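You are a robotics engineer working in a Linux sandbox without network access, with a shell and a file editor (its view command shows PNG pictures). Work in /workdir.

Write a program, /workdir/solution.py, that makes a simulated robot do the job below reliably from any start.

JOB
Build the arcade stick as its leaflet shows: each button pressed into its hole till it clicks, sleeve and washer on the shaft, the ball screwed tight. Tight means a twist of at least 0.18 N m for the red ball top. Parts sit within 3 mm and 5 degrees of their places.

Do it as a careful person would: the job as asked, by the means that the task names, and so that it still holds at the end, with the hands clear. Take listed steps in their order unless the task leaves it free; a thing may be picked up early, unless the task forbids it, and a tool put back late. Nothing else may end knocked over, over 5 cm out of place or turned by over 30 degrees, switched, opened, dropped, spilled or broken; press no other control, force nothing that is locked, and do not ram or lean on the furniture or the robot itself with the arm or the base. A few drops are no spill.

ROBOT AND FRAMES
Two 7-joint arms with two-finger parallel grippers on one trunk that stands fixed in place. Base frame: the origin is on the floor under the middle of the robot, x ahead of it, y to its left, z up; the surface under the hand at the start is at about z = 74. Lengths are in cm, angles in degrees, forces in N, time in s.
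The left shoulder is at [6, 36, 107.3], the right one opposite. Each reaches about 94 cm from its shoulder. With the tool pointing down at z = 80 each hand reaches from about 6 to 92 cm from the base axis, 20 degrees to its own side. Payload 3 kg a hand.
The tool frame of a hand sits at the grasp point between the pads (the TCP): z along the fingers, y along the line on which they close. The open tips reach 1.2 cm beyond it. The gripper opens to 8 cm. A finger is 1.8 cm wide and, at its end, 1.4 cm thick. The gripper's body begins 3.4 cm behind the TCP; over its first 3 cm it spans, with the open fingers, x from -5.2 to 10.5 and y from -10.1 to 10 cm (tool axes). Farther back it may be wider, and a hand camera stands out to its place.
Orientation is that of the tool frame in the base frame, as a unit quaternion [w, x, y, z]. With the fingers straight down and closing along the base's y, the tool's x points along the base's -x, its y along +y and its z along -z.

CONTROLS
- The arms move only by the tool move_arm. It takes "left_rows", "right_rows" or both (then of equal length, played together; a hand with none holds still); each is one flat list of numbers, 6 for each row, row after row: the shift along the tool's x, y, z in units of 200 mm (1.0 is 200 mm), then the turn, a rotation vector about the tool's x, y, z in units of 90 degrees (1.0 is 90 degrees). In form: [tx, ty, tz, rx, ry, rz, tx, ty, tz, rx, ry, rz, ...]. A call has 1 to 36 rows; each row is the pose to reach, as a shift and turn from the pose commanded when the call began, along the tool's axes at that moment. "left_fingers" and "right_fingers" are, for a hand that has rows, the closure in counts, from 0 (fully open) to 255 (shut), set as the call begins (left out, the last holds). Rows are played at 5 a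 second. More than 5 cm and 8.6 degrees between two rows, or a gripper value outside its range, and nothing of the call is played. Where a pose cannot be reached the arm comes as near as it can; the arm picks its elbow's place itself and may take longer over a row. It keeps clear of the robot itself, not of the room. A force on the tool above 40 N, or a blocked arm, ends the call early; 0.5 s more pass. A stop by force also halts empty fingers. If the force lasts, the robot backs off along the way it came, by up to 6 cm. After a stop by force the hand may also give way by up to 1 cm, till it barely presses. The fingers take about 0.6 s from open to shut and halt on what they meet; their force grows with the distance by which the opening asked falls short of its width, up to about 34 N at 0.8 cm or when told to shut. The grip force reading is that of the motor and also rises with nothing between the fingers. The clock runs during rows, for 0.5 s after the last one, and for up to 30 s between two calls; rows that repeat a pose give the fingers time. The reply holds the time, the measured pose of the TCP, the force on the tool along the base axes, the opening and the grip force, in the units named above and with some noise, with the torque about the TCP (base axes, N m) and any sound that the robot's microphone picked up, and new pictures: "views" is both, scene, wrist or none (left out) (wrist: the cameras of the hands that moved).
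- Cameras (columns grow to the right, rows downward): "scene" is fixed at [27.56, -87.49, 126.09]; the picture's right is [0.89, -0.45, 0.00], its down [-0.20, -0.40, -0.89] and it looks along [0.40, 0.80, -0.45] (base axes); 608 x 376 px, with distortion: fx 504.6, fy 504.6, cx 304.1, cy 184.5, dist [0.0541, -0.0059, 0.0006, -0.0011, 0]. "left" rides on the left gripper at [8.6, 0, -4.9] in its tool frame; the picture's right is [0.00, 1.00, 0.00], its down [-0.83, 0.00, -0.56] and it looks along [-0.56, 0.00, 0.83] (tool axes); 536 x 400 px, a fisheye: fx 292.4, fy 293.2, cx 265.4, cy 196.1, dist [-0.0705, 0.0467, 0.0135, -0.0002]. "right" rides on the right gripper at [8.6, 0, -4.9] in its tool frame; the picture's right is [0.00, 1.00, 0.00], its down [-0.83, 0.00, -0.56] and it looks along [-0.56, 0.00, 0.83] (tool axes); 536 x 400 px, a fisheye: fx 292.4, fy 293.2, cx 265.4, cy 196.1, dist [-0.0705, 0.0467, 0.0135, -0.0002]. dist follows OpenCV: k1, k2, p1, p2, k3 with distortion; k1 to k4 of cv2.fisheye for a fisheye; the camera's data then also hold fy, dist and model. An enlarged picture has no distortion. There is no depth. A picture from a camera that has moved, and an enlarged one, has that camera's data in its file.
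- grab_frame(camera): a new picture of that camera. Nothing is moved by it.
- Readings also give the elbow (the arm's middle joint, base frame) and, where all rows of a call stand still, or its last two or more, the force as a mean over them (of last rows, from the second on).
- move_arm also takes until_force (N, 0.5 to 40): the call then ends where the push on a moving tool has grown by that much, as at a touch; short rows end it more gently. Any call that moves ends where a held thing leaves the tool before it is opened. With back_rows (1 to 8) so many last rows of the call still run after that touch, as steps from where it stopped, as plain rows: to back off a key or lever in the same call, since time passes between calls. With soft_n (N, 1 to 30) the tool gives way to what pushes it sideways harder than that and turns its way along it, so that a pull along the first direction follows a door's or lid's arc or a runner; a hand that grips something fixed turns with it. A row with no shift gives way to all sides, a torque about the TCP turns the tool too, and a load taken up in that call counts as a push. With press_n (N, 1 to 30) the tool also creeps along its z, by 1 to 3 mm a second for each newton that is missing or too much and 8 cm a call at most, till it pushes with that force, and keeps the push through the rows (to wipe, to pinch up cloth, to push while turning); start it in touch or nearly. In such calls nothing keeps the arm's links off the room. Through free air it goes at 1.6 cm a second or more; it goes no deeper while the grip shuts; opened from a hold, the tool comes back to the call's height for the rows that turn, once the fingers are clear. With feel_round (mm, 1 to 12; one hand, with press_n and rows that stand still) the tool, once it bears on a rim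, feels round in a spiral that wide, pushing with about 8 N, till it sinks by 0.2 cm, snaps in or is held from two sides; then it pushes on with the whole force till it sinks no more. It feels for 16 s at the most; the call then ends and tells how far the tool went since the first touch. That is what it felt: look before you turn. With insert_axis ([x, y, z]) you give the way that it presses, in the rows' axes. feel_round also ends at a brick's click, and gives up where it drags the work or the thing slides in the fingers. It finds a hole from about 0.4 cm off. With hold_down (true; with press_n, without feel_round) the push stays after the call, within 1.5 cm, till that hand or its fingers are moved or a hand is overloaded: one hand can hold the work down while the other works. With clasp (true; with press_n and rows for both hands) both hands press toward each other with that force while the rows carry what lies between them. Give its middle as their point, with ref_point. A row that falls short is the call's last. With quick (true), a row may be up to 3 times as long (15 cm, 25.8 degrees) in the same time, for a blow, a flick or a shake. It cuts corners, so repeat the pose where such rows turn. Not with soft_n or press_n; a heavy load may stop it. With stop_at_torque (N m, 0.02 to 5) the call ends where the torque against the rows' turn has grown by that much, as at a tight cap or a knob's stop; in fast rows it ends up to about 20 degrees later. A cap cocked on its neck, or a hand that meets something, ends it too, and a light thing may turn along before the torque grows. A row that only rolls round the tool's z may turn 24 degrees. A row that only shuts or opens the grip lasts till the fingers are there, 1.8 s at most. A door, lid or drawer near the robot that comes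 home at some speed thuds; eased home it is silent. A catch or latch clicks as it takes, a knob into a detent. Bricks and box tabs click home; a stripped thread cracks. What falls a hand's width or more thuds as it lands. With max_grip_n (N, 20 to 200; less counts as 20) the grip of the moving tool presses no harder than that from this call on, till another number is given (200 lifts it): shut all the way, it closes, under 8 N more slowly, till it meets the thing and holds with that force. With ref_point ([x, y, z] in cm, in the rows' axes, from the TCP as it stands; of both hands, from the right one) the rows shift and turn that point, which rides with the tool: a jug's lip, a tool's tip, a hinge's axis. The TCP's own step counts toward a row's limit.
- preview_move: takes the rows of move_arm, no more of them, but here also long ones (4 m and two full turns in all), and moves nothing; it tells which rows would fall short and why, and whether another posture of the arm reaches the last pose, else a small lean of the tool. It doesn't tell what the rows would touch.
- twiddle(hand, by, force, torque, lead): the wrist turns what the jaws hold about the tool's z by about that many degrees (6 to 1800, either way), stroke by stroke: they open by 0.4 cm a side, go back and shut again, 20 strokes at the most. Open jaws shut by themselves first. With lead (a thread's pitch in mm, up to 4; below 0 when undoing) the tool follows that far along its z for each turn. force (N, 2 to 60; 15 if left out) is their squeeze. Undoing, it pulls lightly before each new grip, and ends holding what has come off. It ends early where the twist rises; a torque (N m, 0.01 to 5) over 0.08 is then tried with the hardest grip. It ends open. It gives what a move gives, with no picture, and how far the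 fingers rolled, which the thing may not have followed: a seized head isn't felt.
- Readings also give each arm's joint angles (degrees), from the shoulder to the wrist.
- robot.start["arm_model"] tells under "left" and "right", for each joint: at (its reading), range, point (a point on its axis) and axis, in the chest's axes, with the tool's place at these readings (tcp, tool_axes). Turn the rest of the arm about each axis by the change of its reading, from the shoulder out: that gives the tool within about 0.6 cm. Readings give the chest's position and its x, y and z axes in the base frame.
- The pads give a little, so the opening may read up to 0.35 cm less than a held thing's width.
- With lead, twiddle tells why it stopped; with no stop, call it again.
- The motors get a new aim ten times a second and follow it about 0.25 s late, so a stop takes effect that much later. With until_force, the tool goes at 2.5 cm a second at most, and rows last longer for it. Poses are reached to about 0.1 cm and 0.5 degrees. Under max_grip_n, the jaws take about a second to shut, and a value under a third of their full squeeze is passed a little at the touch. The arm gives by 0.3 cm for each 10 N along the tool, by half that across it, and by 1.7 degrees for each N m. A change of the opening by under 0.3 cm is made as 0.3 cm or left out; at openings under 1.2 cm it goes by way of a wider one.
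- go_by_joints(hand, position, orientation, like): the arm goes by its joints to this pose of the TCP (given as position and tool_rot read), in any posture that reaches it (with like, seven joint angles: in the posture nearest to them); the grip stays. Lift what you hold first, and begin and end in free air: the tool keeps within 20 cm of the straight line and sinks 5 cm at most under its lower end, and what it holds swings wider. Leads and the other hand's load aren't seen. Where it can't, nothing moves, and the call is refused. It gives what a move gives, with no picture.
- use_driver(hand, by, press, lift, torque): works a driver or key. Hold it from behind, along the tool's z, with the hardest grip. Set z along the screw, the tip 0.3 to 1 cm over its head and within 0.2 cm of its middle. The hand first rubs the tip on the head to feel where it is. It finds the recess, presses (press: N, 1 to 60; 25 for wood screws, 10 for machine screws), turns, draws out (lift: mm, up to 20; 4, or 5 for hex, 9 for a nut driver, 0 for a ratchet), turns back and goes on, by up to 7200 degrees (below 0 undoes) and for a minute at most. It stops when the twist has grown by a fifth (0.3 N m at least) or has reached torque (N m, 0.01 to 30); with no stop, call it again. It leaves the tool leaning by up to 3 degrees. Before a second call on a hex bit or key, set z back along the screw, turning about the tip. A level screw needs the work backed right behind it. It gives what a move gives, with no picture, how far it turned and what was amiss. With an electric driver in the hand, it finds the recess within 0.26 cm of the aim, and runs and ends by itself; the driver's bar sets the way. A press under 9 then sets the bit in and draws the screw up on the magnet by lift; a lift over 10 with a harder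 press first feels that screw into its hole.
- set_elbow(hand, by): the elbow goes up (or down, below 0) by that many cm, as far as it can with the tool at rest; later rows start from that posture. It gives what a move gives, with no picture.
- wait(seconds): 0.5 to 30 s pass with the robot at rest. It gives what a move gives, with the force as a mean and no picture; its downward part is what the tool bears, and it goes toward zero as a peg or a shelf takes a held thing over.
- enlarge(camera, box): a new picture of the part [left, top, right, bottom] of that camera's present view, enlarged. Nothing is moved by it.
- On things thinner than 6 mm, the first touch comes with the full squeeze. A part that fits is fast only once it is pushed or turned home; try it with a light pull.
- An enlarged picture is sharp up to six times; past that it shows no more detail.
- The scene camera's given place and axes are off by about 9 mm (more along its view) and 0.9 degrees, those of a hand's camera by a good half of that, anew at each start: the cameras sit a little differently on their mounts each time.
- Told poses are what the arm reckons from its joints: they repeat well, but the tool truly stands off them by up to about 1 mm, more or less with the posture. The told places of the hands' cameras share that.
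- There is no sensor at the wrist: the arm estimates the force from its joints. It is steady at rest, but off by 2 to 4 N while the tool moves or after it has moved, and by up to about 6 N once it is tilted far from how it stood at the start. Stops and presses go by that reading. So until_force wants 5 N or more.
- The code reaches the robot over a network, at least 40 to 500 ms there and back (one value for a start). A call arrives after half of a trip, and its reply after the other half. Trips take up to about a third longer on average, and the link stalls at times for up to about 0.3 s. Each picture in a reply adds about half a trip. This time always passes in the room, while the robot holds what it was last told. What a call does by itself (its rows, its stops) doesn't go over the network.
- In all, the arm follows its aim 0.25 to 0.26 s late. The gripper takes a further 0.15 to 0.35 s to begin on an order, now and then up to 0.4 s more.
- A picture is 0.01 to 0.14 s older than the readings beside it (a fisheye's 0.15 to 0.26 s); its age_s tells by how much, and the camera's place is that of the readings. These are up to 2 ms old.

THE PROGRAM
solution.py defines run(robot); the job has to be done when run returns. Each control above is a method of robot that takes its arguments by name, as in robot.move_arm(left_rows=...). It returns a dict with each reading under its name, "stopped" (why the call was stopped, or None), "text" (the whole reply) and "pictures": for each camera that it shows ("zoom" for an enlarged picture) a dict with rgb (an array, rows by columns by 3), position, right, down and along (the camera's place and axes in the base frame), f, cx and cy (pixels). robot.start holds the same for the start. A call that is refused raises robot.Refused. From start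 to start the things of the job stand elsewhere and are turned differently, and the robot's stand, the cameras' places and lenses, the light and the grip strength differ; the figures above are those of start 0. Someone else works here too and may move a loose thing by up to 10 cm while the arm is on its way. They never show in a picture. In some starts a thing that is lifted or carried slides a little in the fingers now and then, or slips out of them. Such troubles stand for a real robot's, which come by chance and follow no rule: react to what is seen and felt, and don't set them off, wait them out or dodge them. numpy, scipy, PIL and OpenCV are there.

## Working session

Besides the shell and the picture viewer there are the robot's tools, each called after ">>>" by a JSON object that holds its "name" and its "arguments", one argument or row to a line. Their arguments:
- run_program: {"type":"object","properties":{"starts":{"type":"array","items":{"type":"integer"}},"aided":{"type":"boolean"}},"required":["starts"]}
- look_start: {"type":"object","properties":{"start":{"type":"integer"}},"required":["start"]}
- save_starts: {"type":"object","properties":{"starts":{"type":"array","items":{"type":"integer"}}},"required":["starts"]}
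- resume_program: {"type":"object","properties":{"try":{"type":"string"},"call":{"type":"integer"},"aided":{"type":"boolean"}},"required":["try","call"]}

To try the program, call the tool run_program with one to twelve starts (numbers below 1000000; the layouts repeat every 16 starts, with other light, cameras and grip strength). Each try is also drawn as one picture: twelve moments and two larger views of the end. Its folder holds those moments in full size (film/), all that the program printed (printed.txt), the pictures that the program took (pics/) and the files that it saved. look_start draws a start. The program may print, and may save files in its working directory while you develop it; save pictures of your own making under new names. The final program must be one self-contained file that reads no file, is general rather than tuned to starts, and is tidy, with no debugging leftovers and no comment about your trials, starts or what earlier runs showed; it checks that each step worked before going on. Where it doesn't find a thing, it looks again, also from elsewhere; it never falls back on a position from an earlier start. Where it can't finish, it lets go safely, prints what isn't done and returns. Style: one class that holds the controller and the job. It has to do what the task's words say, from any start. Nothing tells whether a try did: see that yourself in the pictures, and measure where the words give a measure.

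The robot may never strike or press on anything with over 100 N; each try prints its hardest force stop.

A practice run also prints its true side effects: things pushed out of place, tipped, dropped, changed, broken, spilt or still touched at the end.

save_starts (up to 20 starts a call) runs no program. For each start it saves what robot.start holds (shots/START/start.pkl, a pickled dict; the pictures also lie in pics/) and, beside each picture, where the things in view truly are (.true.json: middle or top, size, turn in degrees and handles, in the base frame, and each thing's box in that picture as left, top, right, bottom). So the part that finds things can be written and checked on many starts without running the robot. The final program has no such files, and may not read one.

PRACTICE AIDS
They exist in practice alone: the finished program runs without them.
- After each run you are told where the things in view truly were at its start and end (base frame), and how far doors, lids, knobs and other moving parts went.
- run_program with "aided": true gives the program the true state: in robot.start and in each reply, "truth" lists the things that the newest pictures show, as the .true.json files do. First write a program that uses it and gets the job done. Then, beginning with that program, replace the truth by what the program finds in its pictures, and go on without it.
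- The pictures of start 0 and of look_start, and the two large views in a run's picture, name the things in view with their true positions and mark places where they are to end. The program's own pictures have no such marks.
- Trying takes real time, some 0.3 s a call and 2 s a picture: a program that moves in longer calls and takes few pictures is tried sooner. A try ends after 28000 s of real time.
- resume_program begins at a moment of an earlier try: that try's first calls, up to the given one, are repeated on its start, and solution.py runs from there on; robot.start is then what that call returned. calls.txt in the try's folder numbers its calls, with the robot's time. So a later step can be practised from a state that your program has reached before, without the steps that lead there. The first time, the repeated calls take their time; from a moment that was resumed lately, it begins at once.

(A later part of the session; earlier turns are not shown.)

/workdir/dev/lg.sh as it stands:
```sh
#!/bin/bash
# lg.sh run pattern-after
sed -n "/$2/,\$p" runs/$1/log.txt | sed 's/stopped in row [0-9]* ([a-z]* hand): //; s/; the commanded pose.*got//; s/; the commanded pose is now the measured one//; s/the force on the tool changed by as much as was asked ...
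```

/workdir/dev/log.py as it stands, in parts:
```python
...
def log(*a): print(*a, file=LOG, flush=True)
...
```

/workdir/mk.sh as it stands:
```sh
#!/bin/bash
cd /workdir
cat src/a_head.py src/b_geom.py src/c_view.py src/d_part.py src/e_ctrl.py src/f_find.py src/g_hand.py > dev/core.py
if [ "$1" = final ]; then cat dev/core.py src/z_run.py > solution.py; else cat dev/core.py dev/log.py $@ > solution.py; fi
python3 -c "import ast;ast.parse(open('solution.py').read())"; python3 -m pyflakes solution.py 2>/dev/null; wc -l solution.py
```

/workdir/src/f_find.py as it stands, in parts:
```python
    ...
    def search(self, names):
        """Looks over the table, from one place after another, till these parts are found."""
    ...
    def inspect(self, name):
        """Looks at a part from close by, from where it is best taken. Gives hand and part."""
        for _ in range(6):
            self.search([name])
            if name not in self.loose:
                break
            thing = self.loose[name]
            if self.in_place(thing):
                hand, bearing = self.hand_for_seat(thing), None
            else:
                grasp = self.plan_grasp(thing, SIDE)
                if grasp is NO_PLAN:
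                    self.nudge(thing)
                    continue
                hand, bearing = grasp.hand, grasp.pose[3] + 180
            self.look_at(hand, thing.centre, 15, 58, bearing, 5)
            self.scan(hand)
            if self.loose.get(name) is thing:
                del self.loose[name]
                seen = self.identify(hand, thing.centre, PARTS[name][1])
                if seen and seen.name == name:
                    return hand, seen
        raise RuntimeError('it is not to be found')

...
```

>>> {"name": "resume_program", "arguments": {
  "try": "028_start101",
  "call": 86,
  "aided": true
}}

```text
start 101: the program ran to its end; ended at 361 s after 132 calls; force stops 0; side effects: none; picture: runs/030_start101/film.png
truly, at the start (base frame, cm): shaft sleeve middle [78.1, 30.3, 75.4], turned -165.0 degrees; red dust washer middle [71.5, 24.0, 76.5], turned -90.0 degrees; red arcade button middle [61.0, -32.9, 76.5], turned 87.0 degrees; yellow arcade button middle [55.9, -29.6, 75.3], turned -71.0 degrees; green arcade button middle [69.1, -39.5, 75.3], turned 102.0 degrees; blue arcade button middle [86.3, -36.0, 75.6], turned -81.0 degrees; orange arcade button middle [58.4, -1.2, 75.3], turned -23.0 degrees; purple arcade button middle [75.6, -31.2, 76.5], turned 90.0 degrees; white arcade button middle [85.6, 10.0, 75.3], turned 167.0 degrees; black arcade button middle [58.2, 18.0, 75.3], turned 5.0 degrees; red ball top middle [54.2, 25.0, 75.7], turned 5.0 degrees; arcade stick case middle [72.0, -4.0, 79.5], turned -90.0 degrees; arcade stick board middle [72.0, -4.0, 75.4], turned -90.0 degrees
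truly, at the end (base frame, cm): shaft sleeve middle [78.1, 30.3, 75.4], turned -165.0 degrees; red dust washer middle [71.5, 24.0, 76.5], turned -90.0 degrees; red arcade button middle [61.0, -32.9, 76.5], turned 87.0 degrees; yellow arcade button middle [55.9, -29.6, 75.3], turned -71.0 degrees; green arcade button middle [69.1, -39.5, 75.3], turned 102.0 degrees; blue arcade button middle [86.3, -36.0, 75.6], turned -81.0 degrees; orange arcade button middle [58.4, -1.2, 75.3], turned -23.0 degrees; purple arcade button middle [75.6, -31.2, 76.5], turned 90.0 degrees; white arcade button middle [78.8, -8.0, 79.7], turned -89.0 degrees; black arcade button middle [78.8, -12.5, 79.7], turned 71.0 degrees; red ball top middle [54.2, 25.0, 75.7], turned 5.0 degrees
white button: it is not to be found
```

```bash
cd /workdir && dev/lg.sh 030_start101 "." 70 200 | sed 's/namespace.*pose=array//; s/end=.*//'
```

```text
138 #0 p-1 plan_nudge ([ 84.3 ,  -8.96,  78.16, 180.  ,  15.  ,  10.  ]), 
144 #3 p-1 lower right goal [ 84.3   -8.96  78.16 180.    15.    10.  ] short 0.02 F [ 0.2  0.  -0.3]
154 #9 p1 identify white button [ 85.17 -10.3   75.31] share 0.78 score 72 tilt 83 hd -13 ERR [-0.23 -0.1   0.01] tilt 83/83
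154 #9 p1 plan_nudge ([ 84.66, -11.14,  78.17, 180.  ,  15.  ,  10.  ]), 
161 #12 p1 lower right goal [ 84.66 -11.14  78.17 180.    15.    10.  ] short -0.06 F [0.2 0.8 0.7]
172 #18 p3 identify white button [ 85.38 -12.99  75.31] share 0.79 score 73 tilt 83 hd -7 ERR [-0.22 -0.09  0.01] tilt 83/83
172 #18 p3 plan_nudge ([ 84.87, -13.83,  78.17, 180.  ,  15.  ,  10.  ]), 
179 #21 p3 lower right goal [ 84.87 -13.83  78.17 180.    15.    10.  ] short -0.03 F [0.8 0.5 2.5]
189 #27 p5 identify white button [ 85.56 -15.01  75.32] share 0.79 score 74 tilt 83 hd 6 ERR [-0.24 -0.11  0.02] tilt 83/83
189 #27 p5 plan_nudge ([ 85.36, -16.13,  77.43, 180.  ,  10.  ,   0.  ]), 
197 #30 p5 lower right goal [ 85.36 -16.13  77.43 180.    10.     0.  ] short 0.03 F [-0.1  0.  -1.1]
207 #36 p7 identify white button [ 85.55 -16.98  75.32] share 0.79 score 75 tilt 83 hd 2 ERR [-0.25 -0.08  0.02] tilt 83/83
207 #36 p7 plan_nudge ([ 85.35, -18.1 ,  77.42, 180.  ,  10.  ,   0.  ]), 
214 #39 p7 lower right goal [ 85.35 -18.1   77.42 180.    10.     0.  ] short -0.04 F [-0.8 -1.4  0.2]
225 #45 p9 identify white button [ 85.65 -19.42  75.3 ] share 0.78 score 73 tilt 83 hd -0 ERR [-0.15 -0.02  0.  ] tilt 83/83
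225 #45 p9 plan_nudge ([ 85.31, -20.27,  77.7 , 180.  ,  10.  ,  10.  ]), 
232 #48 p9 lower right goal [ 85.31 -20.27  77.7  180.    10.    10.  ] short -0.01 F [2.8 1.4 0.2]
243 #55 p11 identify white button [ 85.45 -22.69  75.3 ] share 0.77 score 71 tilt 83 hd -12 ERR [-0.25 -0.09  0.  ] tilt 83/83
247 #59 p13 identify white button [ 85.53 -22.68  75.35] share 0.75 score 65 tilt 83 hd -13 ERR [-0.17 -0.08  0.05] tilt 83/83
251 #62 p14 has_moved False
254 #63 p14 lower right goal [ 86.   -22.78  76.05 167.31  15.     0.  ] short -0.00 F [ 1.  -2.4  1.4]
258 #65 p14 pick right [ 86.01 -22.81  79.06 167.73  15.13  -0.01] white button sure True c [-0.65 -0.    0.55] a [0.99 0.01 0.15] w 2.60 ERR [-0.16 -0.01  0.06] tilt 83/84
258 #65 p14 mount False
263 #68 p15 look_at_held white button sure True c [-0.6   0.09  0.64] a [0.99 0.01 0.15] w 2.60 ERR [-0.15  0.05  0.02] tilt 44/45
268 #71 p15 lower right goal [ 51.04 -11.85  76.41  90.    55.     0.  ] short 0.05 F [0.  0.5 1. ]
271 #73 p15 set_down 
278 #77 p17 identify white button [ 51.05 -13.15  75.33] share 0.81 score 67 tilt 83 hd -89 ERR [-0.05 -0.05  0.03] tilt 83/83
282 #80 p18 has_moved False
286 #81 p18 lower right goal [ 51.06 -14.01  76.18 -89.35  50.     0.  ] short -0.01 F [0.2 1.  1.6]
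289 #83 p18 pick right [ 51.06 -14.    79.1  -88.85  50.19   0.36] white button sure True c [-0.15 -0.    1.17] a [-0.54 -0.   -0.84] w 2.58 ERR [-0.05 -0.    0.03] tilt 83/83
295 #86 p19 track_case True [71.93 -3.96 80.16 -0.25] ERR [-0.07  0.04]
297 #89 p20 look_at_held white button sure True c [-0.23  0.03  1.19] a [-0.54 -0.   -0.84] w 2.58 ERR [-0.1   0.02 -0.04] tilt 0/0
301 #91 p20 lower right goal [ 77.89  -7.87  81.84 -10.   -32.43  -0.21] short -0.03 F [1.5 0.3 2.2]
301 #91 p20 touch [0. 0.] depth 0.53
301 #91 p20 mount True
308 #97 p22 identify white button [78.68 -7.94 79.82] share 0.86 score 64 tilt 0 hd 105 ERR [-0.12  0.06  0.02] tilt 0/0
   #100 stopped: None ['heard: snap'] [78.75 -7.99 82.14] [-7.5 -2.1 14.4] 0.0
314 #100 p22 lower right goal [ 78.71  -7.99  81.31 -20.     0.     0.  ] short 0.83 F [-7.5 -2.1 14.4]
315 #101 p22 press 
315 #101 p22 fit ======= white button cpu 19
320 #105 p24 identify black button [58.04 18.02 75.32] share 0.71 score 57 tilt 0 hd -75 ERR [-0.16  0.02  0.02] tilt 0/0
325 #108 p25 has_moved False
328 #109 p25 lower right goal [58.04 18.02 76.37  0.    0.    0.  ] short -0.00 F [-0.9  1.2  0.9]
331 #111 p25 pick right [57.98 18.04 79.38 -0.11 -0.   -0.23] black button sure True c [-0.06 -0.    1.05] a [-0.   -0.01 -1.  ] w 2.55 ERR [-0.06 -0.06  0.03] tilt 0/0
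336 #114 p26 track_case True [71.87 -3.99 80.24 -0.06] ERR [-0.13  0.01]
339 #117 p27 look_at_held black button sure True c [-0.07  0.07  1.03] a [-0.01 -0.01 -1.  ] w 2.55 ERR [-0.15 -0.05  0.05] tilt 0/0
343 #119 p27 lower right goal [ 78.67 -12.59  81.87  60.    -0.29  -0.43] short 0.03 F [-0.1 -0.5  1.6]
343 #119 p27 touch [0. 0.] depth 0.67
343 #119 p27 mount True
349 #125 p29 identify black button [ 78.62 -12.52  79.82] share 0.72 score 47 tilt 2 hd -31 ERR [-0.18 -0.02  0.02] tilt 2/0
   #128 stopped: None ['heard: snap'] [ 78.76 -12.5   82.17] [-1.1 -1.1 13. ] 0.0
355 #128 p29 lower right goal [ 78.66 -12.5   81.39  60.     0.     0.  ] short 0.78 F [-1.1 -1.1 13. ]
357 #129 p29 press 
357 #129 p29 fit ======= black button cpu 23
```

```bash
cd /workdir && sed -i "s/raise RuntimeError('it is not to be found')/raise RuntimeError('it is not to be found within reach')/" src/f_find.py && ./mk.sh
```

```text
1839 solution.py
```

>>> {"name": "run_program", "arguments": {
  "starts": [200,201,202,203,204,205,206,207,211,212,213,214],
  "aided": true
}}

```text
start 200: the program ran to its end; ended at 1001 s after 499 calls; force stops 0; side effects: none; picture: runs/031_start200/film.png
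truly, at the start (base frame, cm): shaft sleeve middle [82.4, 33.6, 76.6], turned -97.0 degrees; red dust washer middle [76.5, 34.0, 76.5], turned -90.0 degrees; red arcade button middle [91.8, -20.1, 75.6], turned 91.0 degrees; yellow arcade button middle [91.1, -29.0, 75.6], turned 43.0 degrees; green arcade button middle [60.3, -21.7, 75.3], turned -113.0 degrees; blue arcade button middle [74.8, -15.8, 76.5], turned -17.0 degrees; orange arcade button middle [65.8, -29.7, 75.6], turned 172.0 degrees; purple arcade button middle [69.3, -18.6, 76.5], turned -180.0 degrees; white arcade button middle [62.1, 35.1, 75.3], turned -16.0 degrees; black arcade button middle [64.0, 17.5, 75.3], turned -67.0 degrees; red ball top middle [55.5, 22.8, 75.7], turned 43.0 degrees; arcade stick case middle [77.0, 6.0, 79.5], turned -90.0 degrees; arcade stick board middle [77.0, 6.0, 75.4], turned -90.0 degrees
truly, at the end (base frame, cm): shaft sleeve middle [75.8, 14.3, 81.6], turned -97.0 degrees; red dust washer middle [75.7, 14.3, 80.3], turned -90.0 degrees; red arcade button middle [77.4, 4.9, 79.7], turned 88.0 degrees; yellow arcade button middle [78.8, 0.7, 79.7], turned -5.0 degrees; green arcade button middle [78.4, -3.7, 79.7], turned -73.0 degrees; blue arcade button middle [72.6, 5.5, 79.7], turned -67.0 degrees; orange arcade button middle [74.0, 1.3, 79.7], turned 166.0 degrees; purple arcade button middle [73.6, -3.1, 79.7], turned -179.0 degrees; white arcade button middle [83.8, 2.1, 79.7], turned -46.0 degrees; black arcade button middle [83.8, -2.4, 79.7], turned -17.0 degrees; red ball top middle [75.8, 14.3, 84.6], turned -66.0 degrees
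The arcade stick is built.
t 1001 cpu 81

start 201: the program ran to its end; ended at 897 s after 461 calls; force stops 0; side effects: none; picture: runs/031_start201/film.png
truly, at the start (base frame, cm): shaft sleeve middle [67.8, 28.3, 76.6], turned -120.0 degrees; red dust washer middle [66.5, 24.0, 76.5], turned -90.0 degrees; red arcade button middle [53.3, -32.2, 75.6], turned 97.0 degrees; yellow arcade button middle [61.6, -38.6, 75.3], turned 58.0 degrees; green arcade button middle [67.9, -41.2, 75.3], turned 134.0 degrees; blue arcade button middle [58.0, -23.4, 76.5], turned -17.0 degrees; orange arcade button middle [75.5, -23.8, 76.5], turned 109.0 degrees; purple arcade button middle [74.9, -42.7, 75.3], turned 50.0 degrees; white arcade button middle [71.3, 15.0, 76.5], turned -39.0 degrees; black arcade button middle [73.2, 33.5, 75.3], turned 39.0 degrees; red ball top middle [60.3, 32.1, 75.7], turned 146.0 degrees; arcade stick case middle [67.0, -4.0, 79.5], turned -90.0 degrees; arcade stick board middle [67.0, -4.0, 75.4], turned -90.0 degrees
truly, at the end (base frame, cm): shaft sleeve middle [65.7, 4.3, 81.6], turned -122.0 degrees; red dust washer middle [65.6, 4.3, 80.3], turned -89.0 degrees; red arcade button middle [67.4, -5.1, 79.7], turned 124.0 degrees; yellow arcade button middle [68.8, -9.3, 79.7], turned 109.0 degrees; green arcade button middle [68.4, -13.7, 79.7], turned 74.0 degrees; blue arcade button middle [62.6, -4.5, 79.7], turned -57.0 degrees; orange arcade button middle [64.0, -8.7, 79.7], turned -11.0 degrees; purple arcade button middle [63.6, -13.1, 79.7], turned -131.0 degrees; white arcade button middle [73.8, -7.8, 79.7], turned -39.0 degrees; black arcade button middle [73.8, -12.3, 79.7], turned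 -148.0 degrees; red ball top middle [65.7, 4.3, 84.6], turned 117.0 degrees
red button: the move was stopped: stopped in row 25 (right hand): the held thing left the tool; the commanded pose is now the measured one
it slipped out of the fingers
The arcade stick is built.
t 897 cpu 80

start 202: the program ran to its end; ended at 840 s after 469 calls; force stops 0; side effects: none; picture: runs/031_start202/film.png
truly, at the start (base frame, cm): shaft sleeve middle [71.2, 23.9, 76.6], turned -154.0 degrees; red dust washer middle [66.5, 19.0, 76.5], turned -90.0 degrees; red arcade button middle [77.0, -44.2, 75.6], turned 148.0 degrees; yellow arcade button middle [80.3, -3.2, 75.3], turned -156.0 degrees; green arcade button middle [80.6, -21.3, 75.3], turned 74.0 degrees; blue arcade button middle [57.8, -43.5, 75.3], turned -145.0 degrees; orange arcade button middle [71.9, -44.4, 75.3], turned 84.0 degrees; purple arcade button middle [49.7, -32.9, 75.3], turned -104.0 degrees; white arcade button middle [80.0, 17.7, 75.3], turned 7.0 degrees; black arcade button middle [56.2, 21.3, 76.5], turned -9.0 degrees; red ball top middle [45.7, 9.7, 75.7], turned -99.0 degrees; arcade stick case middle [67.0, -9.0, 79.5], turned -90.0 degrees; arcade stick board middle [67.0, -9.0, 75.4], turned -90.0 degrees
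truly, at the end (base frame, cm): shaft sleeve middle [65.8, -0.8, 81.6], turned -157.0 degrees; red dust washer middle [65.8, -0.8, 80.3], turned -90.0 degrees; red arcade button middle [67.4, -10.1, 79.7], turned 155.0 degrees; yellow arcade button middle [68.8, -14.3, 79.7], turned 167.0 degrees; green arcade button middle [68.4, -18.7, 79.7], turned 134.0 degrees; blue arcade button middle [62.6, -9.5, 79.7], turned 155.0 degrees; orange arcade button middle [64.0, -13.7, 79.7], turned 134.0 degrees; purple arcade button middle [63.6, -18.1, 79.7], turned -108.0 degrees; white arcade button middle [73.8, -12.9, 79.7], turned -23.0 degrees; black arcade button middle [73.8, -17.4, 79.7], turned -38.0 degrees; red ball top middle [65.8, -0.7, 84.6], turned -161.0 degrees
red button: it slipped out of the fingers
yellow button: the fingers missed it
The arcade stick is built.
t 840 cpu 86

start 203: the program ran to its end; ended at 749 s after 388 calls; force stops 0; side effects: none; picture: runs/031_start203/film.png
truly, at the start (base frame, cm): shaft sleeve middle [59.5, 25.4, 75.4], turned -87.0 degrees; red dust washer middle [71.5, 34.0, 76.5], turned -90.0 degrees; red arcade button middle [66.7, -20.4, 76.5], turned -143.0 degrees; yellow arcade button middle [88.5, -23.3, 75.3], turned 14.0 degrees; green arcade button middle [77.8, -15.7, 76.5], turned 159.0 degrees; blue arcade button middle [80.2, -22.2, 76.5], turned 140.0 degrees; orange arcade button middle [79.9, -32.0, 75.3], turned 159.0 degrees; purple arcade button middle [66.9, -31.5, 75.3], turned -178.0 degrees; white arcade button middle [57.8, 33.3, 75.3], turned -96.0 degrees; black arcade button middle [87.5, 31.9, 75.3], turned 132.0 degrees; red ball top middle [82.1, 32.3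, 76.9], turned 79.0 degrees; arcade stick case middle [72.0, 6.0, 79.5], turned -90.0 degrees; arcade stick board middle [72.0, 6.0, 75.4], turned -90.0 degrees
truly, at the end (base frame, cm): shaft sleeve middle [70.7, 14.3, 81.6], turned -85.0 degrees; red dust washer middle [70.8, 14.3, 80.3], turned -89.0 degrees; red arcade button middle [72.4, 4.9, 79.7], turned -142.0 degrees; yellow arcade button middle [73.8, 0.7, 79.7], turned -26.0 degrees; green arcade button middle [73.4, -3.7, 79.7], turned 99.0 degrees; blue arcade button middle [67.6, 5.5, 79.7], turned 101.0 degrees; orange arcade button middle [69.0, 1.3, 79.7], turned 100.0 degrees; purple arcade button middle [68.6, -3.1, 79.7], turned 179.0 degrees; white arcade button middle [78.8, 2.1, 79.7], turned -96.0 degrees; black arcade button middle [78.8, -2.4, 79.7], turned 92.0 degrees; red ball top middle [70.7, 14.3, 84.6], turned 55.0 degrees
The arcade stick is built.
t 748 cpu 70

start 204: the program ran to its end; ended at 776 s after 404 calls; force stops 0; side effects: none; picture: runs/031_start204/film.png
truly, at the start (base frame, cm): shaft sleeve middle [81.4, 34.8, 75.4], turned 80.0 degrees; red dust washer middle [66.5, 29.0, 76.5], turned -90.0 degrees; red arcade button middle [59.2, -31.5, 76.5], turned 104.0 degrees; yellow arcade button middle [65.5, -24.5, 76.5], turned -95.0 degrees; green arcade button middle [70.5, -34.6, 75.3], turned -74.0 degrees; blue arcade button middle [76.0, -33.7, 75.7], turned 119.0 degrees; orange arcade button middle [54.0, -24.5, 75.3], turned -57.0 degrees; purple arcade button middle [81.5, -20.5, 75.6], turned -118.0 degrees; white arcade button middle [69.4, 38.3, 75.3], turned 174.0 degrees; black arcade button middle [57.2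, 29.0, 76.5], turned -59.0 degrees; red ball top middle [50.6, 27.3, 75.7], turned 23.0 degrees; arcade stick case middle [67.0, 1.0, 79.5], turned -90.0 degrees; arcade stick board middle [67.0, 1.0, 75.4], turned -90.0 degrees; arcade stick leaflet middle [94.6, 0.8, 87.3], turned -89.0 degrees
truly, at the end (base frame, cm): shaft sleeve middle [65.8, 9.3, 81.6], turned 80.0 degrees; red dust washer middle [65.9, 9.3, 80.3], turned -90.0 degrees; red arcade button middle [67.4, -0.1, 79.7], turned 104.0 degrees; yellow arcade button middle [68.8, -4.3, 79.7], turned -95.0 degrees; green arcade button middle [68.4, -8.7, 79.7], turned -75.0 degrees; blue arcade button middle [62.6, 0.5, 79.7], turned 47.0 degrees; orange arcade button middle [64.0, -3.7, 79.7], turned -6.0 degrees; purple arcade button middle [63.6, -8.1, 79.7], turned -130.0 degrees; white arcade button middle [73.8, -2.9, 79.7], turned 173.0 degrees; black arcade button middle [73.8, -7.4, 79.7], turned -89.0 degrees; red ball top middle [65.8, 9.3, 84.6], turned 5.0 degrees
The arcade stick is built.
t 776 cpu 69

start 205: the program ran to its end; ended at 732 s after 407 calls; force stops 0; side effects: none; picture: runs/031_start205/film.png
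truly, at the start (base frame, cm): shaft sleeve middle [86.0, 40.4, 74.6], turned -83.0 degrees; red dust washer middle [71.5, 39.0, 76.5], turned -90.0 degrees; red arcade button middle [80.0, -7.6, 76.5], turned -133.0 degrees; yellow arcade button middle [57.7, -23.0, 75.3], turned 122.0 degrees; green arcade button middle [67.8, -24.3, 75.3], turned 63.0 degrees; blue arcade button middle [76.2, -26.8, 75.3], turned 67.0 degrees; orange arcade button middle [55.2, 13.6, 75.3], turned 43.0 degrees; purple arcade button middle [65.3, -9.6, 76.5], turned -144.0 degrees; white arcade button middle [68.4, 47.9, 75.3], turned 103.0 degrees; black arcade button middle [57.2, 32.4, 75.3], turned -83.0 degrees; red ball top middle [62.3, 38.0, 76.9], turned 37.0 degrees; arcade stick case middle [72.0, 11.0, 79.5], turned -90.0 degrees; arcade stick board middle [72.0, 11.0, 75.4], turned -90.0 degrees
truly, at the end (base frame, cm): shaft sleeve middle [70.7, 19.3, 81.6], turned 112.0 degrees; red dust washer middle [70.7, 19.2, 80.3], turned -90.0 degrees; red arcade button middle [72.3, 9.9, 79.7], turned -138.0 degrees; yellow arcade button middle [73.8, 5.7, 79.7], turned 54.0 degrees; green arcade button middle [73.4, 1.3, 79.7], turned 33.0 degrees; blue arcade button middle [67.5, 10.5, 79.7], turned 25.0 degrees; orange arcade button middle [69.0, 6.3, 79.7], turned -14.0 degrees; purple arcade button middle [68.6, 1.9, 79.7], turned -74.0 degrees; white arcade button middle [78.8, 7.1, 79.7], turned 104.0 degrees; black arcade button middle [78.8, 2.6, 79.7], turned 27.0 degrees; red ball top middle [70.7, 19.3, 84.6], turned 15.0 degrees
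The arcade stick is built.
t 732 cpu 71

start 206: the program ran to its end; ended at 769 s after 417 calls; force stops 0; side effects: none; picture: runs/031_start206/film.png
truly, at the start (base frame, cm): shaft sleeve middle [79.9, 25.6, 76.6], turned -173.0 degrees; red dust washer middle [71.5, 29.0, 76.5], turned -90.0 degrees; red arcade button middle [58.4, -27.0, 75.6], turned -96.0 degrees; yellow arcade button middle [66.0, -30.1, 76.5], turned -163.0 degrees; green arcade button middle [81.0, -29.9, 76.5], turned -54.0 degrees; blue arcade button middle [68.1, -36.7, 75.3], turned -68.0 degrees; orange arcade button middle [64.5, -21.5, 76.5], turned 20.0 degrees; purple arcade button middle [74.5, -34.5, 75.3], turned 124.0 degrees; white arcade button middle [80.9, 20.3, 76.5], turned -2.0 degrees; black arcade button middle [56.8, 27.5, 75.3], turned 95.0 degrees; red ball top middle [81.9, 41.3, 75.7], turned -23.0 degrees; arcade stick case middle [72.0, 1.0, 79.5], turned -90.0 degrees; arcade stick board middle [72.0, 1.0, 75.4], turned -90.0 degrees
truly, at the end (base frame, cm): shaft sleeve middle [70.8, 9.3, 81.6], turned -170.0 degrees; red dust washer middle [70.8, 9.2, 80.3], turned -90.0 degrees; red arcade button middle [72.4, -0.1, 79.7], turned -34.0 degrees; yellow arcade button middle [73.8, -4.3, 79.7], turned -147.0 degrees; green arcade button middle [73.4, -8.7, 79.7], turned -133.0 degrees; blue arcade button middle [67.6, 0.5, 79.7], turned -107.0 degrees; orange arcade button middle [69.0, -3.7, 79.7], turned 120.0 degrees; purple arcade button middle [68.6, -8.1, 79.7], turned 167.0 degrees; white arcade button middle [78.8, -2.9, 79.7], turned 47.0 degrees; black arcade button middle [78.8, -7.4, 79.7], turned 66.0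 degrees; red ball top middle [70.8, 9.3, 84.6], turned 33.0 degrees
The arcade stick is built.
t 769 cpu 71

start 207: the program ran to its end; ended at 791 s after 406 calls; force stops 0; side effects: none; picture: runs/031_start207/film.png
truly, at the start (base frame, cm): shaft sleeve middle [85.0, 40.2, 75.4], turned -47.0 degrees; red dust washer middle [71.5, 34.0, 76.5], turned -90.0 degrees; red arcade button middle [63.5, -15.1, 76.5], turned -122.0 degrees; yellow arcade button middle [78.6, -19.5, 76.5], turned 28.0 degrees; green arcade button middle [86.0, -26.8, 75.3], turned 106.0 degrees; blue arcade button middle [65.3, -28.6, 75.3], turned -147.0 degrees; orange arcade button middle [56.8, 13.3, 75.3], turned 104.0 degrees; purple arcade button middle [56.7, -17.6, 75.3], turned -23.0 degrees; white arcade button middle [60.8, 33.9, 76.5], turned 153.0 degrees; black arcade button middle [73.4, 25.0, 76.5], turned 28.0 degrees; red ball top middle [58.2, 26.5, 75.7], turned -26.0 degrees; arcade stick case middle [72.0, 6.0, 79.5], turned -90.0 degrees; arcade stick board middle [72.0, 6.0, 75.4], turned -90.0 degrees
truly, at the end (base frame, cm): shaft sleeve middle [70.8, 14.3, 81.6], turned -47.0 degrees; red dust washer middle [70.8, 14.2, 80.3], turned -85.0 degrees; red arcade button middle [72.4, 4.9, 79.7], turned -122.0 degrees; yellow arcade button middle [73.8, 0.7, 79.7], turned 29.0 degrees; green arcade button middle [73.4, -3.7, 79.7], turned 7.0 degrees; blue arcade button middle [67.6, 5.5, 79.7], turned -97.0 degrees; orange arcade button middle [69.0, 1.3, 79.7], turned 74.0 degrees; purple arcade button middle [68.6, -3.1, 79.7], turned -62.0 degrees; white arcade button middle [78.8, 2.1, 79.7], turned 103.0 degrees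; black arcade button middle [78.8, -2.4, 79.7], turned 27.0 degrees; red ball top middle [70.8, 14.3, 84.6], turned -44.0 degrees
The arcade stick is built.
t 791 cpu 69

start 211: the program ran to its end; ended at 428 s after 271 calls; force stops 0; side effects: none; picture: runs/031_start211/film.png
truly, at the start (base frame, cm): shaft sleeve middle [66.1, 40.4, 74.6], turned -180.0 degrees; red dust washer middle [71.5, 34.0, 76.5], turned -90.0 degrees; red arcade button middle [57.6, -19.9, 75.3], turned -46.0 degrees; yellow arcade button middle [85.3, 6.5, 75.3], turned 102.0 degrees; green arcade button middle [85.4, -9.8, 75.3], turned -23.0 degrees; blue arcade button middle [65.1, -30.2, 75.6], turned -3.0 degrees; orange arcade button middle [70.3, -16.8, 76.5], turned -5.0 degrees; purple arcade button middle [58.9, -26.2, 75.3], turned 158.0 degrees; white arcade button middle [81.6, 43.7, 75.3], turned -140.0 degrees; black arcade button middle [68.3, 43.4, 75.3], turned -143.0 degrees; red ball top middle [53.3, 27.5, 75.7], turned -91.0 degrees; arcade stick case middle [72.0, 6.0, 79.5], turned -90.0 degrees
truly, at the end (base frame, cm): shaft sleeve middle [66.1, 40.4, 74.6], turned -180.0 degrees; red arcade button middle [72.4, 4.8, 79.7], turned -47.0 degrees; yellow arcade button middle [73.8, 0.6, 79.7], turned 172.0 degrees; green arcade button middle [88.7, -5.9, 75.3], turned 170.0 degrees; blue arcade button middle [65.1, -30.2, 75.6], turned -3.0 degrees; orange arcade button middle [70.3, -16.8, 76.5], turned -5.0 degrees; purple arcade button middle [58.9, -26.2, 75.3], turned 158.0 degrees; white arcade button middle [78.8, 2.0, 79.7], turned -139.0 degrees; black arcade button middle [78.8, -2.5, 79.7], turned -78.0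 degrees; red ball top middle [53.3, 27.5, 75.7], turned -91.0 degrees
white button: it has been moved
green button: the move was stopped: stopped in row 10 (right hand): the held thing left the tool; the commanded pose is now the measured one
it slipped out of the fingers
green button: the fingers met something on their way down
green button: the fingers met something on their way down
green button: the fingers met something on their way down
green button: the fingers met something on their way down
green button: the fingers met something on their way down
green button: the fingers met something on their way down
green button: the fingers met something on their way down
Stopped: the green button could not be fitted.
Not done: green button, blue button, orange button, purple button, sleeve, washer, ball.
t 428 cpu 68

start 212: the program ran to its end; ended at 783 s after 402 calls; force stops 0; side effects: none; picture: runs/031_start212/film.png
truly, at the start (base frame, cm): shaft sleeve middle [74.9, 9.1, 75.4], turned 30.0 degrees; red dust washer middle [61.5, 24.0, 76.5], turned -90.0 degrees; red arcade button middle [48.5, -32.2, 75.3], turned 16.0 degrees; yellow arcade button middle [67.3, -29.5, 76.5], turned -153.0 degrees; green arcade button middle [59.7, -40.7, 75.3], turned 6.0 degrees; blue arcade button middle [77.6, -35.2, 75.3], turned 98.0 degrees; orange arcade button middle [70.6, -40.0, 75.6], turned 167.0 degrees; purple arcade button middle [53.9, -40.9, 75.3], turned 133.0 degrees; white arcade button middle [45.2, 16.1, 75.3], turned 99.0 degrees; black arcade button middle [55.8, 18.9, 76.5], turned -150.0 degrees; red ball top middle [69.7, 23.9, 76.9], turned 60.0 degrees; arcade stick case middle [62.0, -4.0, 79.5], turned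 -90.0 degrees; arcade stick board middle [62.0, -4.0, 75.4], turned -90.0 degrees
truly, at the end (base frame, cm): shaft sleeve middle [60.8, 4.3, 81.6], turned 24.0 degrees; red dust washer middle [60.8, 4.2, 80.3], turned -92.0 degrees; red arcade button middle [62.4, -5.1, 79.7], turned 15.0 degrees; yellow arcade button middle [63.8, -9.3, 79.7], turned -153.0 degrees; green arcade button middle [63.4, -13.7, 79.7], turned 7.0 degrees; blue arcade button middle [57.6, -4.5, 79.7], turned 100.0 degrees; orange arcade button middle [59.0, -8.7, 79.7], turned -85.0 degrees; purple arcade button middle [58.6, -13.1, 79.7], turned -169.0 degrees; white arcade button middle [68.8, -7.9, 79.7], turned 103.0 degrees; black arcade button middle [68.8, -12.4, 79.7], turned -149.0 degrees; red ball top middle [60.8, 4.3, 84.6], turned 21.0 degrees
The arcade stick is built.
t 783 cpu 68

start 213: the program ran to its end; ended at 832 s after 419 calls; force stops 0; side effects: none; picture: runs/031_start213/film.png
truly, at the start (base frame, cm): shaft sleeve middle [78.1, 30.3, 75.4], turned -165.0 degrees; red dust washer middle [71.5, 24.0, 76.5], turned -90.0 degrees; red arcade button middle [61.0, -32.9, 76.5], turned 87.0 degrees; yellow arcade button middle [55.9, -29.6, 75.3], turned -71.0 degrees; green arcade button middle [69.1, -39.5, 75.3], turned 102.0 degrees; blue arcade button middle [86.3, -36.0, 75.6], turned -81.0 degrees; orange arcade button middle [58.4, -1.2, 75.3], turned -23.0 degrees; purple arcade button middle [75.6, -31.2, 76.5], turned 90.0 degrees; white arcade button middle [85.6, 10.0, 75.3], turned 167.0 degrees; black arcade button middle [58.2, 18.0, 75.3], turned 5.0 degrees; red ball top middle [54.2, 25.0, 75.7], turned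 5.0 degrees; arcade stick case middle [72.0, -4.0, 79.5], turned -90.0 degrees; arcade stick board middle [72.0, -4.0, 75.4], turned -90.0 degrees
truly, at the end (base frame, cm): shaft sleeve middle [70.8, 4.3, 81.6], turned -164.0 degrees; red dust washer middle [70.8, 4.4, 80.3], turned -90.0 degrees; red arcade button middle [72.4, -5.1, 79.7], turned 87.0 degrees; yellow arcade button middle [73.8, -9.3, 79.7], turned -72.0 degrees; green arcade button middle [73.4, -13.7, 79.7], turned 102.0 degrees; blue arcade button middle [67.6, -4.5, 79.7], turned -69.0 degrees; orange arcade button middle [69.0, -8.7, 79.7], turned 106.0 degrees; purple arcade button middle [68.6, -13.1, 79.7], turned 80.0 degrees; white arcade button middle [78.8, -7.9, 79.7], turned 139.0 degrees; black arcade button middle [78.8, -12.4, 79.7], turned -54.0 degrees; red ball top middle [70.8, 4.3, 84.6], turned -16.0 degrees
The arcade stick is built.
t 832 cpu 72

start 214: the program ran to its end; ended at 790 s after 397 calls; force stops 0; side effects: none; picture: runs/031_start214/film.png
truly, at the start (base frame, cm): shaft sleeve middle [77.7, 31.9, 76.6], turned -123.0 degrees; red dust washer middle [66.5, 34.0, 76.5], turned -90.0 degrees; red arcade button middle [69.0, -28.7, 75.3], turned -76.0 degrees; yellow arcade button middle [59.2, -31.5, 75.3], turned 58.0 degrees; green arcade button middle [56.8, -21.3, 76.5], turned -173.0 degrees; blue arcade button middle [80.1, -15.4, 75.3], turned -30.0 degrees; orange arcade button middle [51.5, -24.6, 75.3], turned -70.0 degrees; purple arcade button middle [59.3, -12.6, 76.5], turned 83.0 degrees; white arcade button middle [51.0, 29.6, 75.3], turned 103.0 degrees; black arcade button middle [81.0, 37.9, 75.3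], turned 149.0 degrees; red ball top middle [59.0, 34.0, 76.9], turned -170.0 degrees; arcade stick case middle [67.0, 6.0, 79.5], turned -90.0 degrees; arcade stick board middle [67.0, 6.0, 75.4], turned -90.0 degrees
truly, at the end (base frame, cm): shaft sleeve middle [65.7, 14.3, 81.6], turned -120.0 degrees; red dust washer middle [65.7, 14.3, 80.3], turned -91.0 degrees; red arcade button middle [67.4, 4.9, 79.7], turned -77.0 degrees; yellow arcade button middle [68.8, 0.7, 79.7], turned 99.0 degrees; green arcade button middle [68.4, -3.7, 79.7], turned 87.0 degrees; blue arcade button middle [62.6, 5.5, 79.7], turned -30.0 degrees; orange arcade button middle [64.0, 1.3, 79.7], turned -130.0 degrees; purple arcade button middle [63.6, -3.1, 79.7], turned 130.0 degrees; white arcade button middle [73.8, 2.1, 79.7], turned 102.0 degrees; black arcade button middle [73.8, -2.4, 79.7], turned -170.0 degrees; red ball top middle [65.7, 14.3, 84.6], turned -173.0 degrees
purple button: it has been moved
The arcade stick is built.
t 790 cpu 68
```

```bash
cd /workdir && dev/lg.sh 031_start211 "== yellow" 26 190; echo; dev/lg.sh 031_start202 "== black" 32 170 | grep -v "lower\|has_moved"; grep -c "track_case False" runs/031*/log.txt | tr '\n' ' ' | sed 's/runs.031_start//g; s/.log.txt//g'; grep -h " touch " runs/031*/log.txt | grep -v "\[0. 0.\]\|0.45 0" | wc -l
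```

```text
299 #185 p57 fit ======= yellow button cpu 40
311 #191 p59 identify green button [85.38 -9.86 75.24] share 0.81 score 81 tilt 0 hd 146 ERR [-0.02 -0.06 -0.06] tilt 0/0
316 #194 p60 has_moved False
319 #195 p60 lower right goal [ 84.71  -9.86  77.09 180.    10.     0.  ] short 0.02 F [ 0.1 -1.1 -0.9]
323 #197 p60 pick right [ 84.67  -9.85  80.09 180.22  10.1   -0.1 ] green button sure True c [ 0.38 -0.    2.  ] a [ 0.17 -0.   -0.98] w 3.13 ERR [ 0.09  0.06 -0.11] tilt 0/1
   #199 stopped: the held thing left the tool [] [77.96 -5.86 85.99] [ 0.9 -0.4 -1. ] 0.0
326 #199 mount raised RuntimeError('the move was stopped: the held thing left the tool')
331 #204 p62 identify green button [88.55 -5.96 75.22] share 0.73 score 73 tilt 0 hd -156 ERR [-0.15 -0.06 -0.08] tilt 0/0
331 #205 p63 track_case True [72.01  5.99 80.17 -0.03] ERR [ 0.01 -0.01]
339 #210 p66 identify green button [88.66 -6.02 75.27] share 0.81 score 77 tilt 0 hd -129 ERR [-0.04 -0.12 -0.03] tilt 0/0
344 #213 p67 has_moved False
346 #214 p67 lower right goal [ 88.51  -6.02  76.92 180.    35.     0.  ] short 2.22 F [ 0.2 -0.5  1.4]
346 #214 pick raised RuntimeError('the fingers met something on their way down')
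351 #219 p69 identify green button [88.66 -6.02 75.28] share 0.81 score 78 tilt 0 hd -70 ERR [-0.04 -0.12 -0.02] tilt 0/0
356 #222 p70 has_moved False
358 #223 p70 lower right goal [ 88.51  -6.02  76.93 180.    35.     0.  ] short 2.21 F [-0.2 -0.8  1.5]
358 #223 pick raised RuntimeError('the fingers met something on their way down')
364 #228 p72 identify green button [88.66 -6.   75.28] share 0.81 score 78 tilt 0 hd -95 ERR [-0.04 -0.1  -0.02] tilt 0/0
368 #231 p73 has_moved False
370 #232 p73 lower right goal [ 88.51  -6.    76.92 180.    35.     0.  ] short 2.15 F [ 3.  -0.9  0.9]
370 #232 pick raised RuntimeError('the fingers met something on their way down')
376 #237 p75 identify green button [88.65 -6.04 75.26] share 0.81 score 77 tilt 0 hd -58 ERR [-0.05 -0.14 -0.04] tilt 0/0
381 #240 p76 has_moved False
383 #241 p76 lower right goal [ 88.5   -6.05  76.91 180.    35.     0.  ] short 2.18 F [ 1.2 -2.3  2.3]
383 #241 pick raised RuntimeError('the fingers met something on their way down')
389 #246 p78 identify green button [88.66 -6.04 75.29] share 0.81 score 78 tilt 0 hd -73 ERR [-0.04 -0.14 -0.01] tilt 0/0

183 #124 p39 fit ======= black button cpu 25
187 #128 p41 identify red button [ 77.08 -44.19  75.57] share 0.84 score 85 tilt 83 hd -90 ERR [ 0.08  0.01 -0.03] tilt 83/83
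   #134 stopped: the held thing left the tool [] [ 77.02 -44.23  79.68] [ 0.9  0.  -2.2] 0.0
200 #134 pick raised RuntimeError('it slipped out of the fingers')
203 #139 p44 identify red button [ 76.91 -47.66  75.34] share 0.74 score 70 tilt 180 hd 127 ERR [0.01 0.04 0.04] tilt 180/180
209 #143 p46 identify red button [ 76.89 -47.71  75.35] share 0.76 score 69 tilt 180 hd -39 ERR [-0.01 -0.01  0.05] tilt 180/180
220 #149 p47 pick right [ 76.47 -47.65  79.49  -9.86 -35.05  -0.01] red button sure True c [0.32 0.   1.18] a [ 0.57 -0.    0.82] w 2.81 ERR [ 0.08 -0.02  0.04] tilt 180/
220 #149 p47 mount False
226 #152 p48 look_at_held red button sure True c [ 0.39 -0.02  1.18] a [ 0.58 -0.    0.82] w 2.81 ERR [-0.03  0.06  0.  ] tilt 95/95
234 #157 p48 set_down 
241 #161 p50 identify red button [46.22 -4.82 75.55] share 0.84 score 86 tilt 83 hd -88 ERR [ 0.02 -0.02 -0.05] tilt 83/83
252 #167 p51 pick right [ 46.26  -5.45  79.21 -87.74  49.76   0.07] red button sure True c [-0.12 -0.    0.94] a [-0.55 -0.   -0.84] w 3.16 ERR [ 0.04 -0.11 -0.19] tilt 8
252 #167 p51 mount False
259 #170 p52 look_at_held red button sure True c [0.01 0.01 0.9 ] a [-0.55 -0.   -0.84] w 3.16 ERR [0.01 0.02 0.03] tilt 3/3
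267 #175 p52 set_down 
271 #179 p54 identify red button [45.8  -5.18 75.29] share 0.82 score 87 tilt 0 hd 98 ERR [ 0.    0.02 -0.01] tilt 0/0
281 #185 p55 pick right [45.86 -5.12 79.32 60.    0.06 -0.1 ] red button sure True c [0.09 0.   1.02] a [-0. -0. -1.] w 3.16 ERR [ 0.01 -0.   -0.  ] tilt 0/0
285 #188 p56 track_case True [67.01 -9.01 80.21  0.41] ERR [ 0.01 -0.01]
287 #191 p57 look_at_held red button sure True c [ 0.05 -0.02  0.98] a [-0. -0. -1.] w 3.16 ERR [0.04 0.04 0.06] tilt 0/0
291 #193 p57 touch [0. 0.] depth 0.68
291 #193 p57 mount True
200:0 201:0 202:0 203:0 204:0 205:0 206:0 207:0 211:0 212:0 213:0 214:0 0
```

```bash
cd /workdir && python3 - <<'E'
import glob,re
for f in sorted(glob.glob('runs/0[123]*/log.txt')):
    if f<'runs/019': continue
    L=open(f).read().split('\n')
    for i,l in enumerate(L):
        m=re.search(r'pick (\w+) \[([^\]]*)\] (\w+) button sure \w+ c \[([^\]]*)\] a \[([^\]]*)\] w ([\d.]+)',l)
        if m and float(m.group(4).split()[2])>1.6:
            nx=[x for x in L[i+1:i+8] if 'held thing left' in x or 'look_at_held' in x][:1]
            print(f[5:-8],m.group(3),'pose',' '.join(m.group(2).split()[:5]),'c',' '.join(m.group(4).split()),'w',m.group(6),'->', 'LOST' if nx and 'left the' in nx[0] else re.sub(r'.*sure \w+ (c.*) ERR.*',r'\1',nx[0]) if nx else '')
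E
dev/lg.sh 031_start202 "== red" 12 170;  dev/lg.sh 031_start202 "== black" 5 170
```

```text
021_start19 yellow pose 84.7 6.43 80.16 -179.77 14.7 c -0.16 -0. 2.01 w 2.34 -> c [-0.01 -0.06  2.4 ] a [ 0.17 -0.   -0.98] w 2.34
021_start19 green pose 85.44 -9.76 80.29 180.12 15.06 c -0.6 0. 1.97 w 3.15 -> c [-0.6   0.01  1.9 ] a [ 0.26  0.   -0.96] w 3.15
021_start21 white pose 85.68 9.96 80.35 -180.22 14.95 c -0.64 0. 1.91 w 2.55 -> c [-0.73  0.11  2.04] a [ 0.26  0.   -0.97] w 2.55
024_start41 black pose 46.28 0.89 79.27 82.29 50.15 c -0.12 -0. 1.65 w 2.53 -> c [ 0.03 -0.08  1.62] a [-0.54  0.   -0.84] w 2.53
024_start51 yellow pose 84.52 6.52 80.11 -179.87 14.82 c 0.29 -0. 2.26 w 2.34 -> c [ 0.32 -0.04  2.58] a [ 0.26 -0.   -0.97] w 2.34
024_start51 green pose 85.04 -9.86 80.11 179.97 14.93 c -0.21 -0. 1.97 w 3.15 -> c [-0.22 -0.04  1.86] a [ 0.26 -0.   -0.97] w 3.15
028_start101 white pose 85.64 9.93 80.24 -179.73 14.82 c -0.6 0. 1.94 w 2.55 -> LOST
031_start211 yellow pose 84.78 6.48 80.13 -180.27 15.06 c -0.24 0. 2.21 w 2.31 -> c [ 0.13 -0.08  2.32] a [ 0.26 -0.   -0.97] w 2.31
031_start211 green pose 84.67 -9.85 80.09 180.22 10.1 c 0.38 -0. 2. w 3.13 -> LOST
031_start213 white pose 85.66 9.97 80.34 -180.15 15.06 c -0.68 0. 1.93 w 2.54 -> c [-0.75  0.03  1.96] a [ 0.26 -0.   -0.97] w 2.54
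304 #203 p59 fit ======= red button cpu 40
310 #207 p61 identify yellow button [80.35 -3.19 75.26] share 0.82 score 82 tilt 0 hd 68 ERR [ 0.05  0.01 -0.04] tilt 0/0
315 #210 p62 has_moved False
318 #211 p62 lower right goal [80.29 -3.18 76.56  0.   -5.    0.  ] short -0.06 F [0.7 0.4 0.7]
322 #213 pick raised RuntimeError('the fingers missed it')
329 #218 p64 identify yellow button [81.95 -8.57 75.33] share 0.83 score 90 tilt 0 hd 85 ERR [0.05 0.03 0.03] tilt 0/0
335 #222 p66 identify yellow button [81.92 -8.59 75.28] share 0.86 score 95 tilt 0 hd 72 ERR [ 0.02  0.01 -0.02] tilt 0/0
339 #225 p67 has_moved False
342 #226 p67 lower right goal [81.86 -8.59 76.58  0.   -5.    0.  ] short -0.07 F [ 0.6 -0.5  0. ]
346 #228 p67 pick right [81.84 -8.57 79.51 -0.12 -5.04  0.12] yellow button sure True c [ 0.   -0.    1.24] a [-0.09  0.   -1.  ] w 3.16 ERR [ 0.05  0.03 -0.03] tilt 0/0
349 #231 p68 track_case True [66.97 -9.04 80.21  0.43] ERR [-0.03 -0.04]
351 #234 p69 look_at_held yellow button sure True c [-0.01  0.02  1.22] a [-0.09  0.   -1.  ] w 3.16 ERR [ 0.02 -0.03  0.05] tilt 0/0
183 #124 p39 fit ======= black button cpu 25
187 #128 p41 identify red button [ 77.08 -44.19  75.57] share 0.84 score 85 tilt 83 hd -90 ERR [ 0.08  0.01 -0.03] tilt 83/83
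193 #131 p42 has_moved False
196 #132 p42 lower right goal [ 77.08 -44.19  76.67   0.25   0.     0.  ] short 0.00 F [ 1.7 -0.6  0. ]
   #134 stopped: the held thing left the tool [] [ 77.02 -44.23  79.68] [ 0.9  0.  -2.2] 0.0
```

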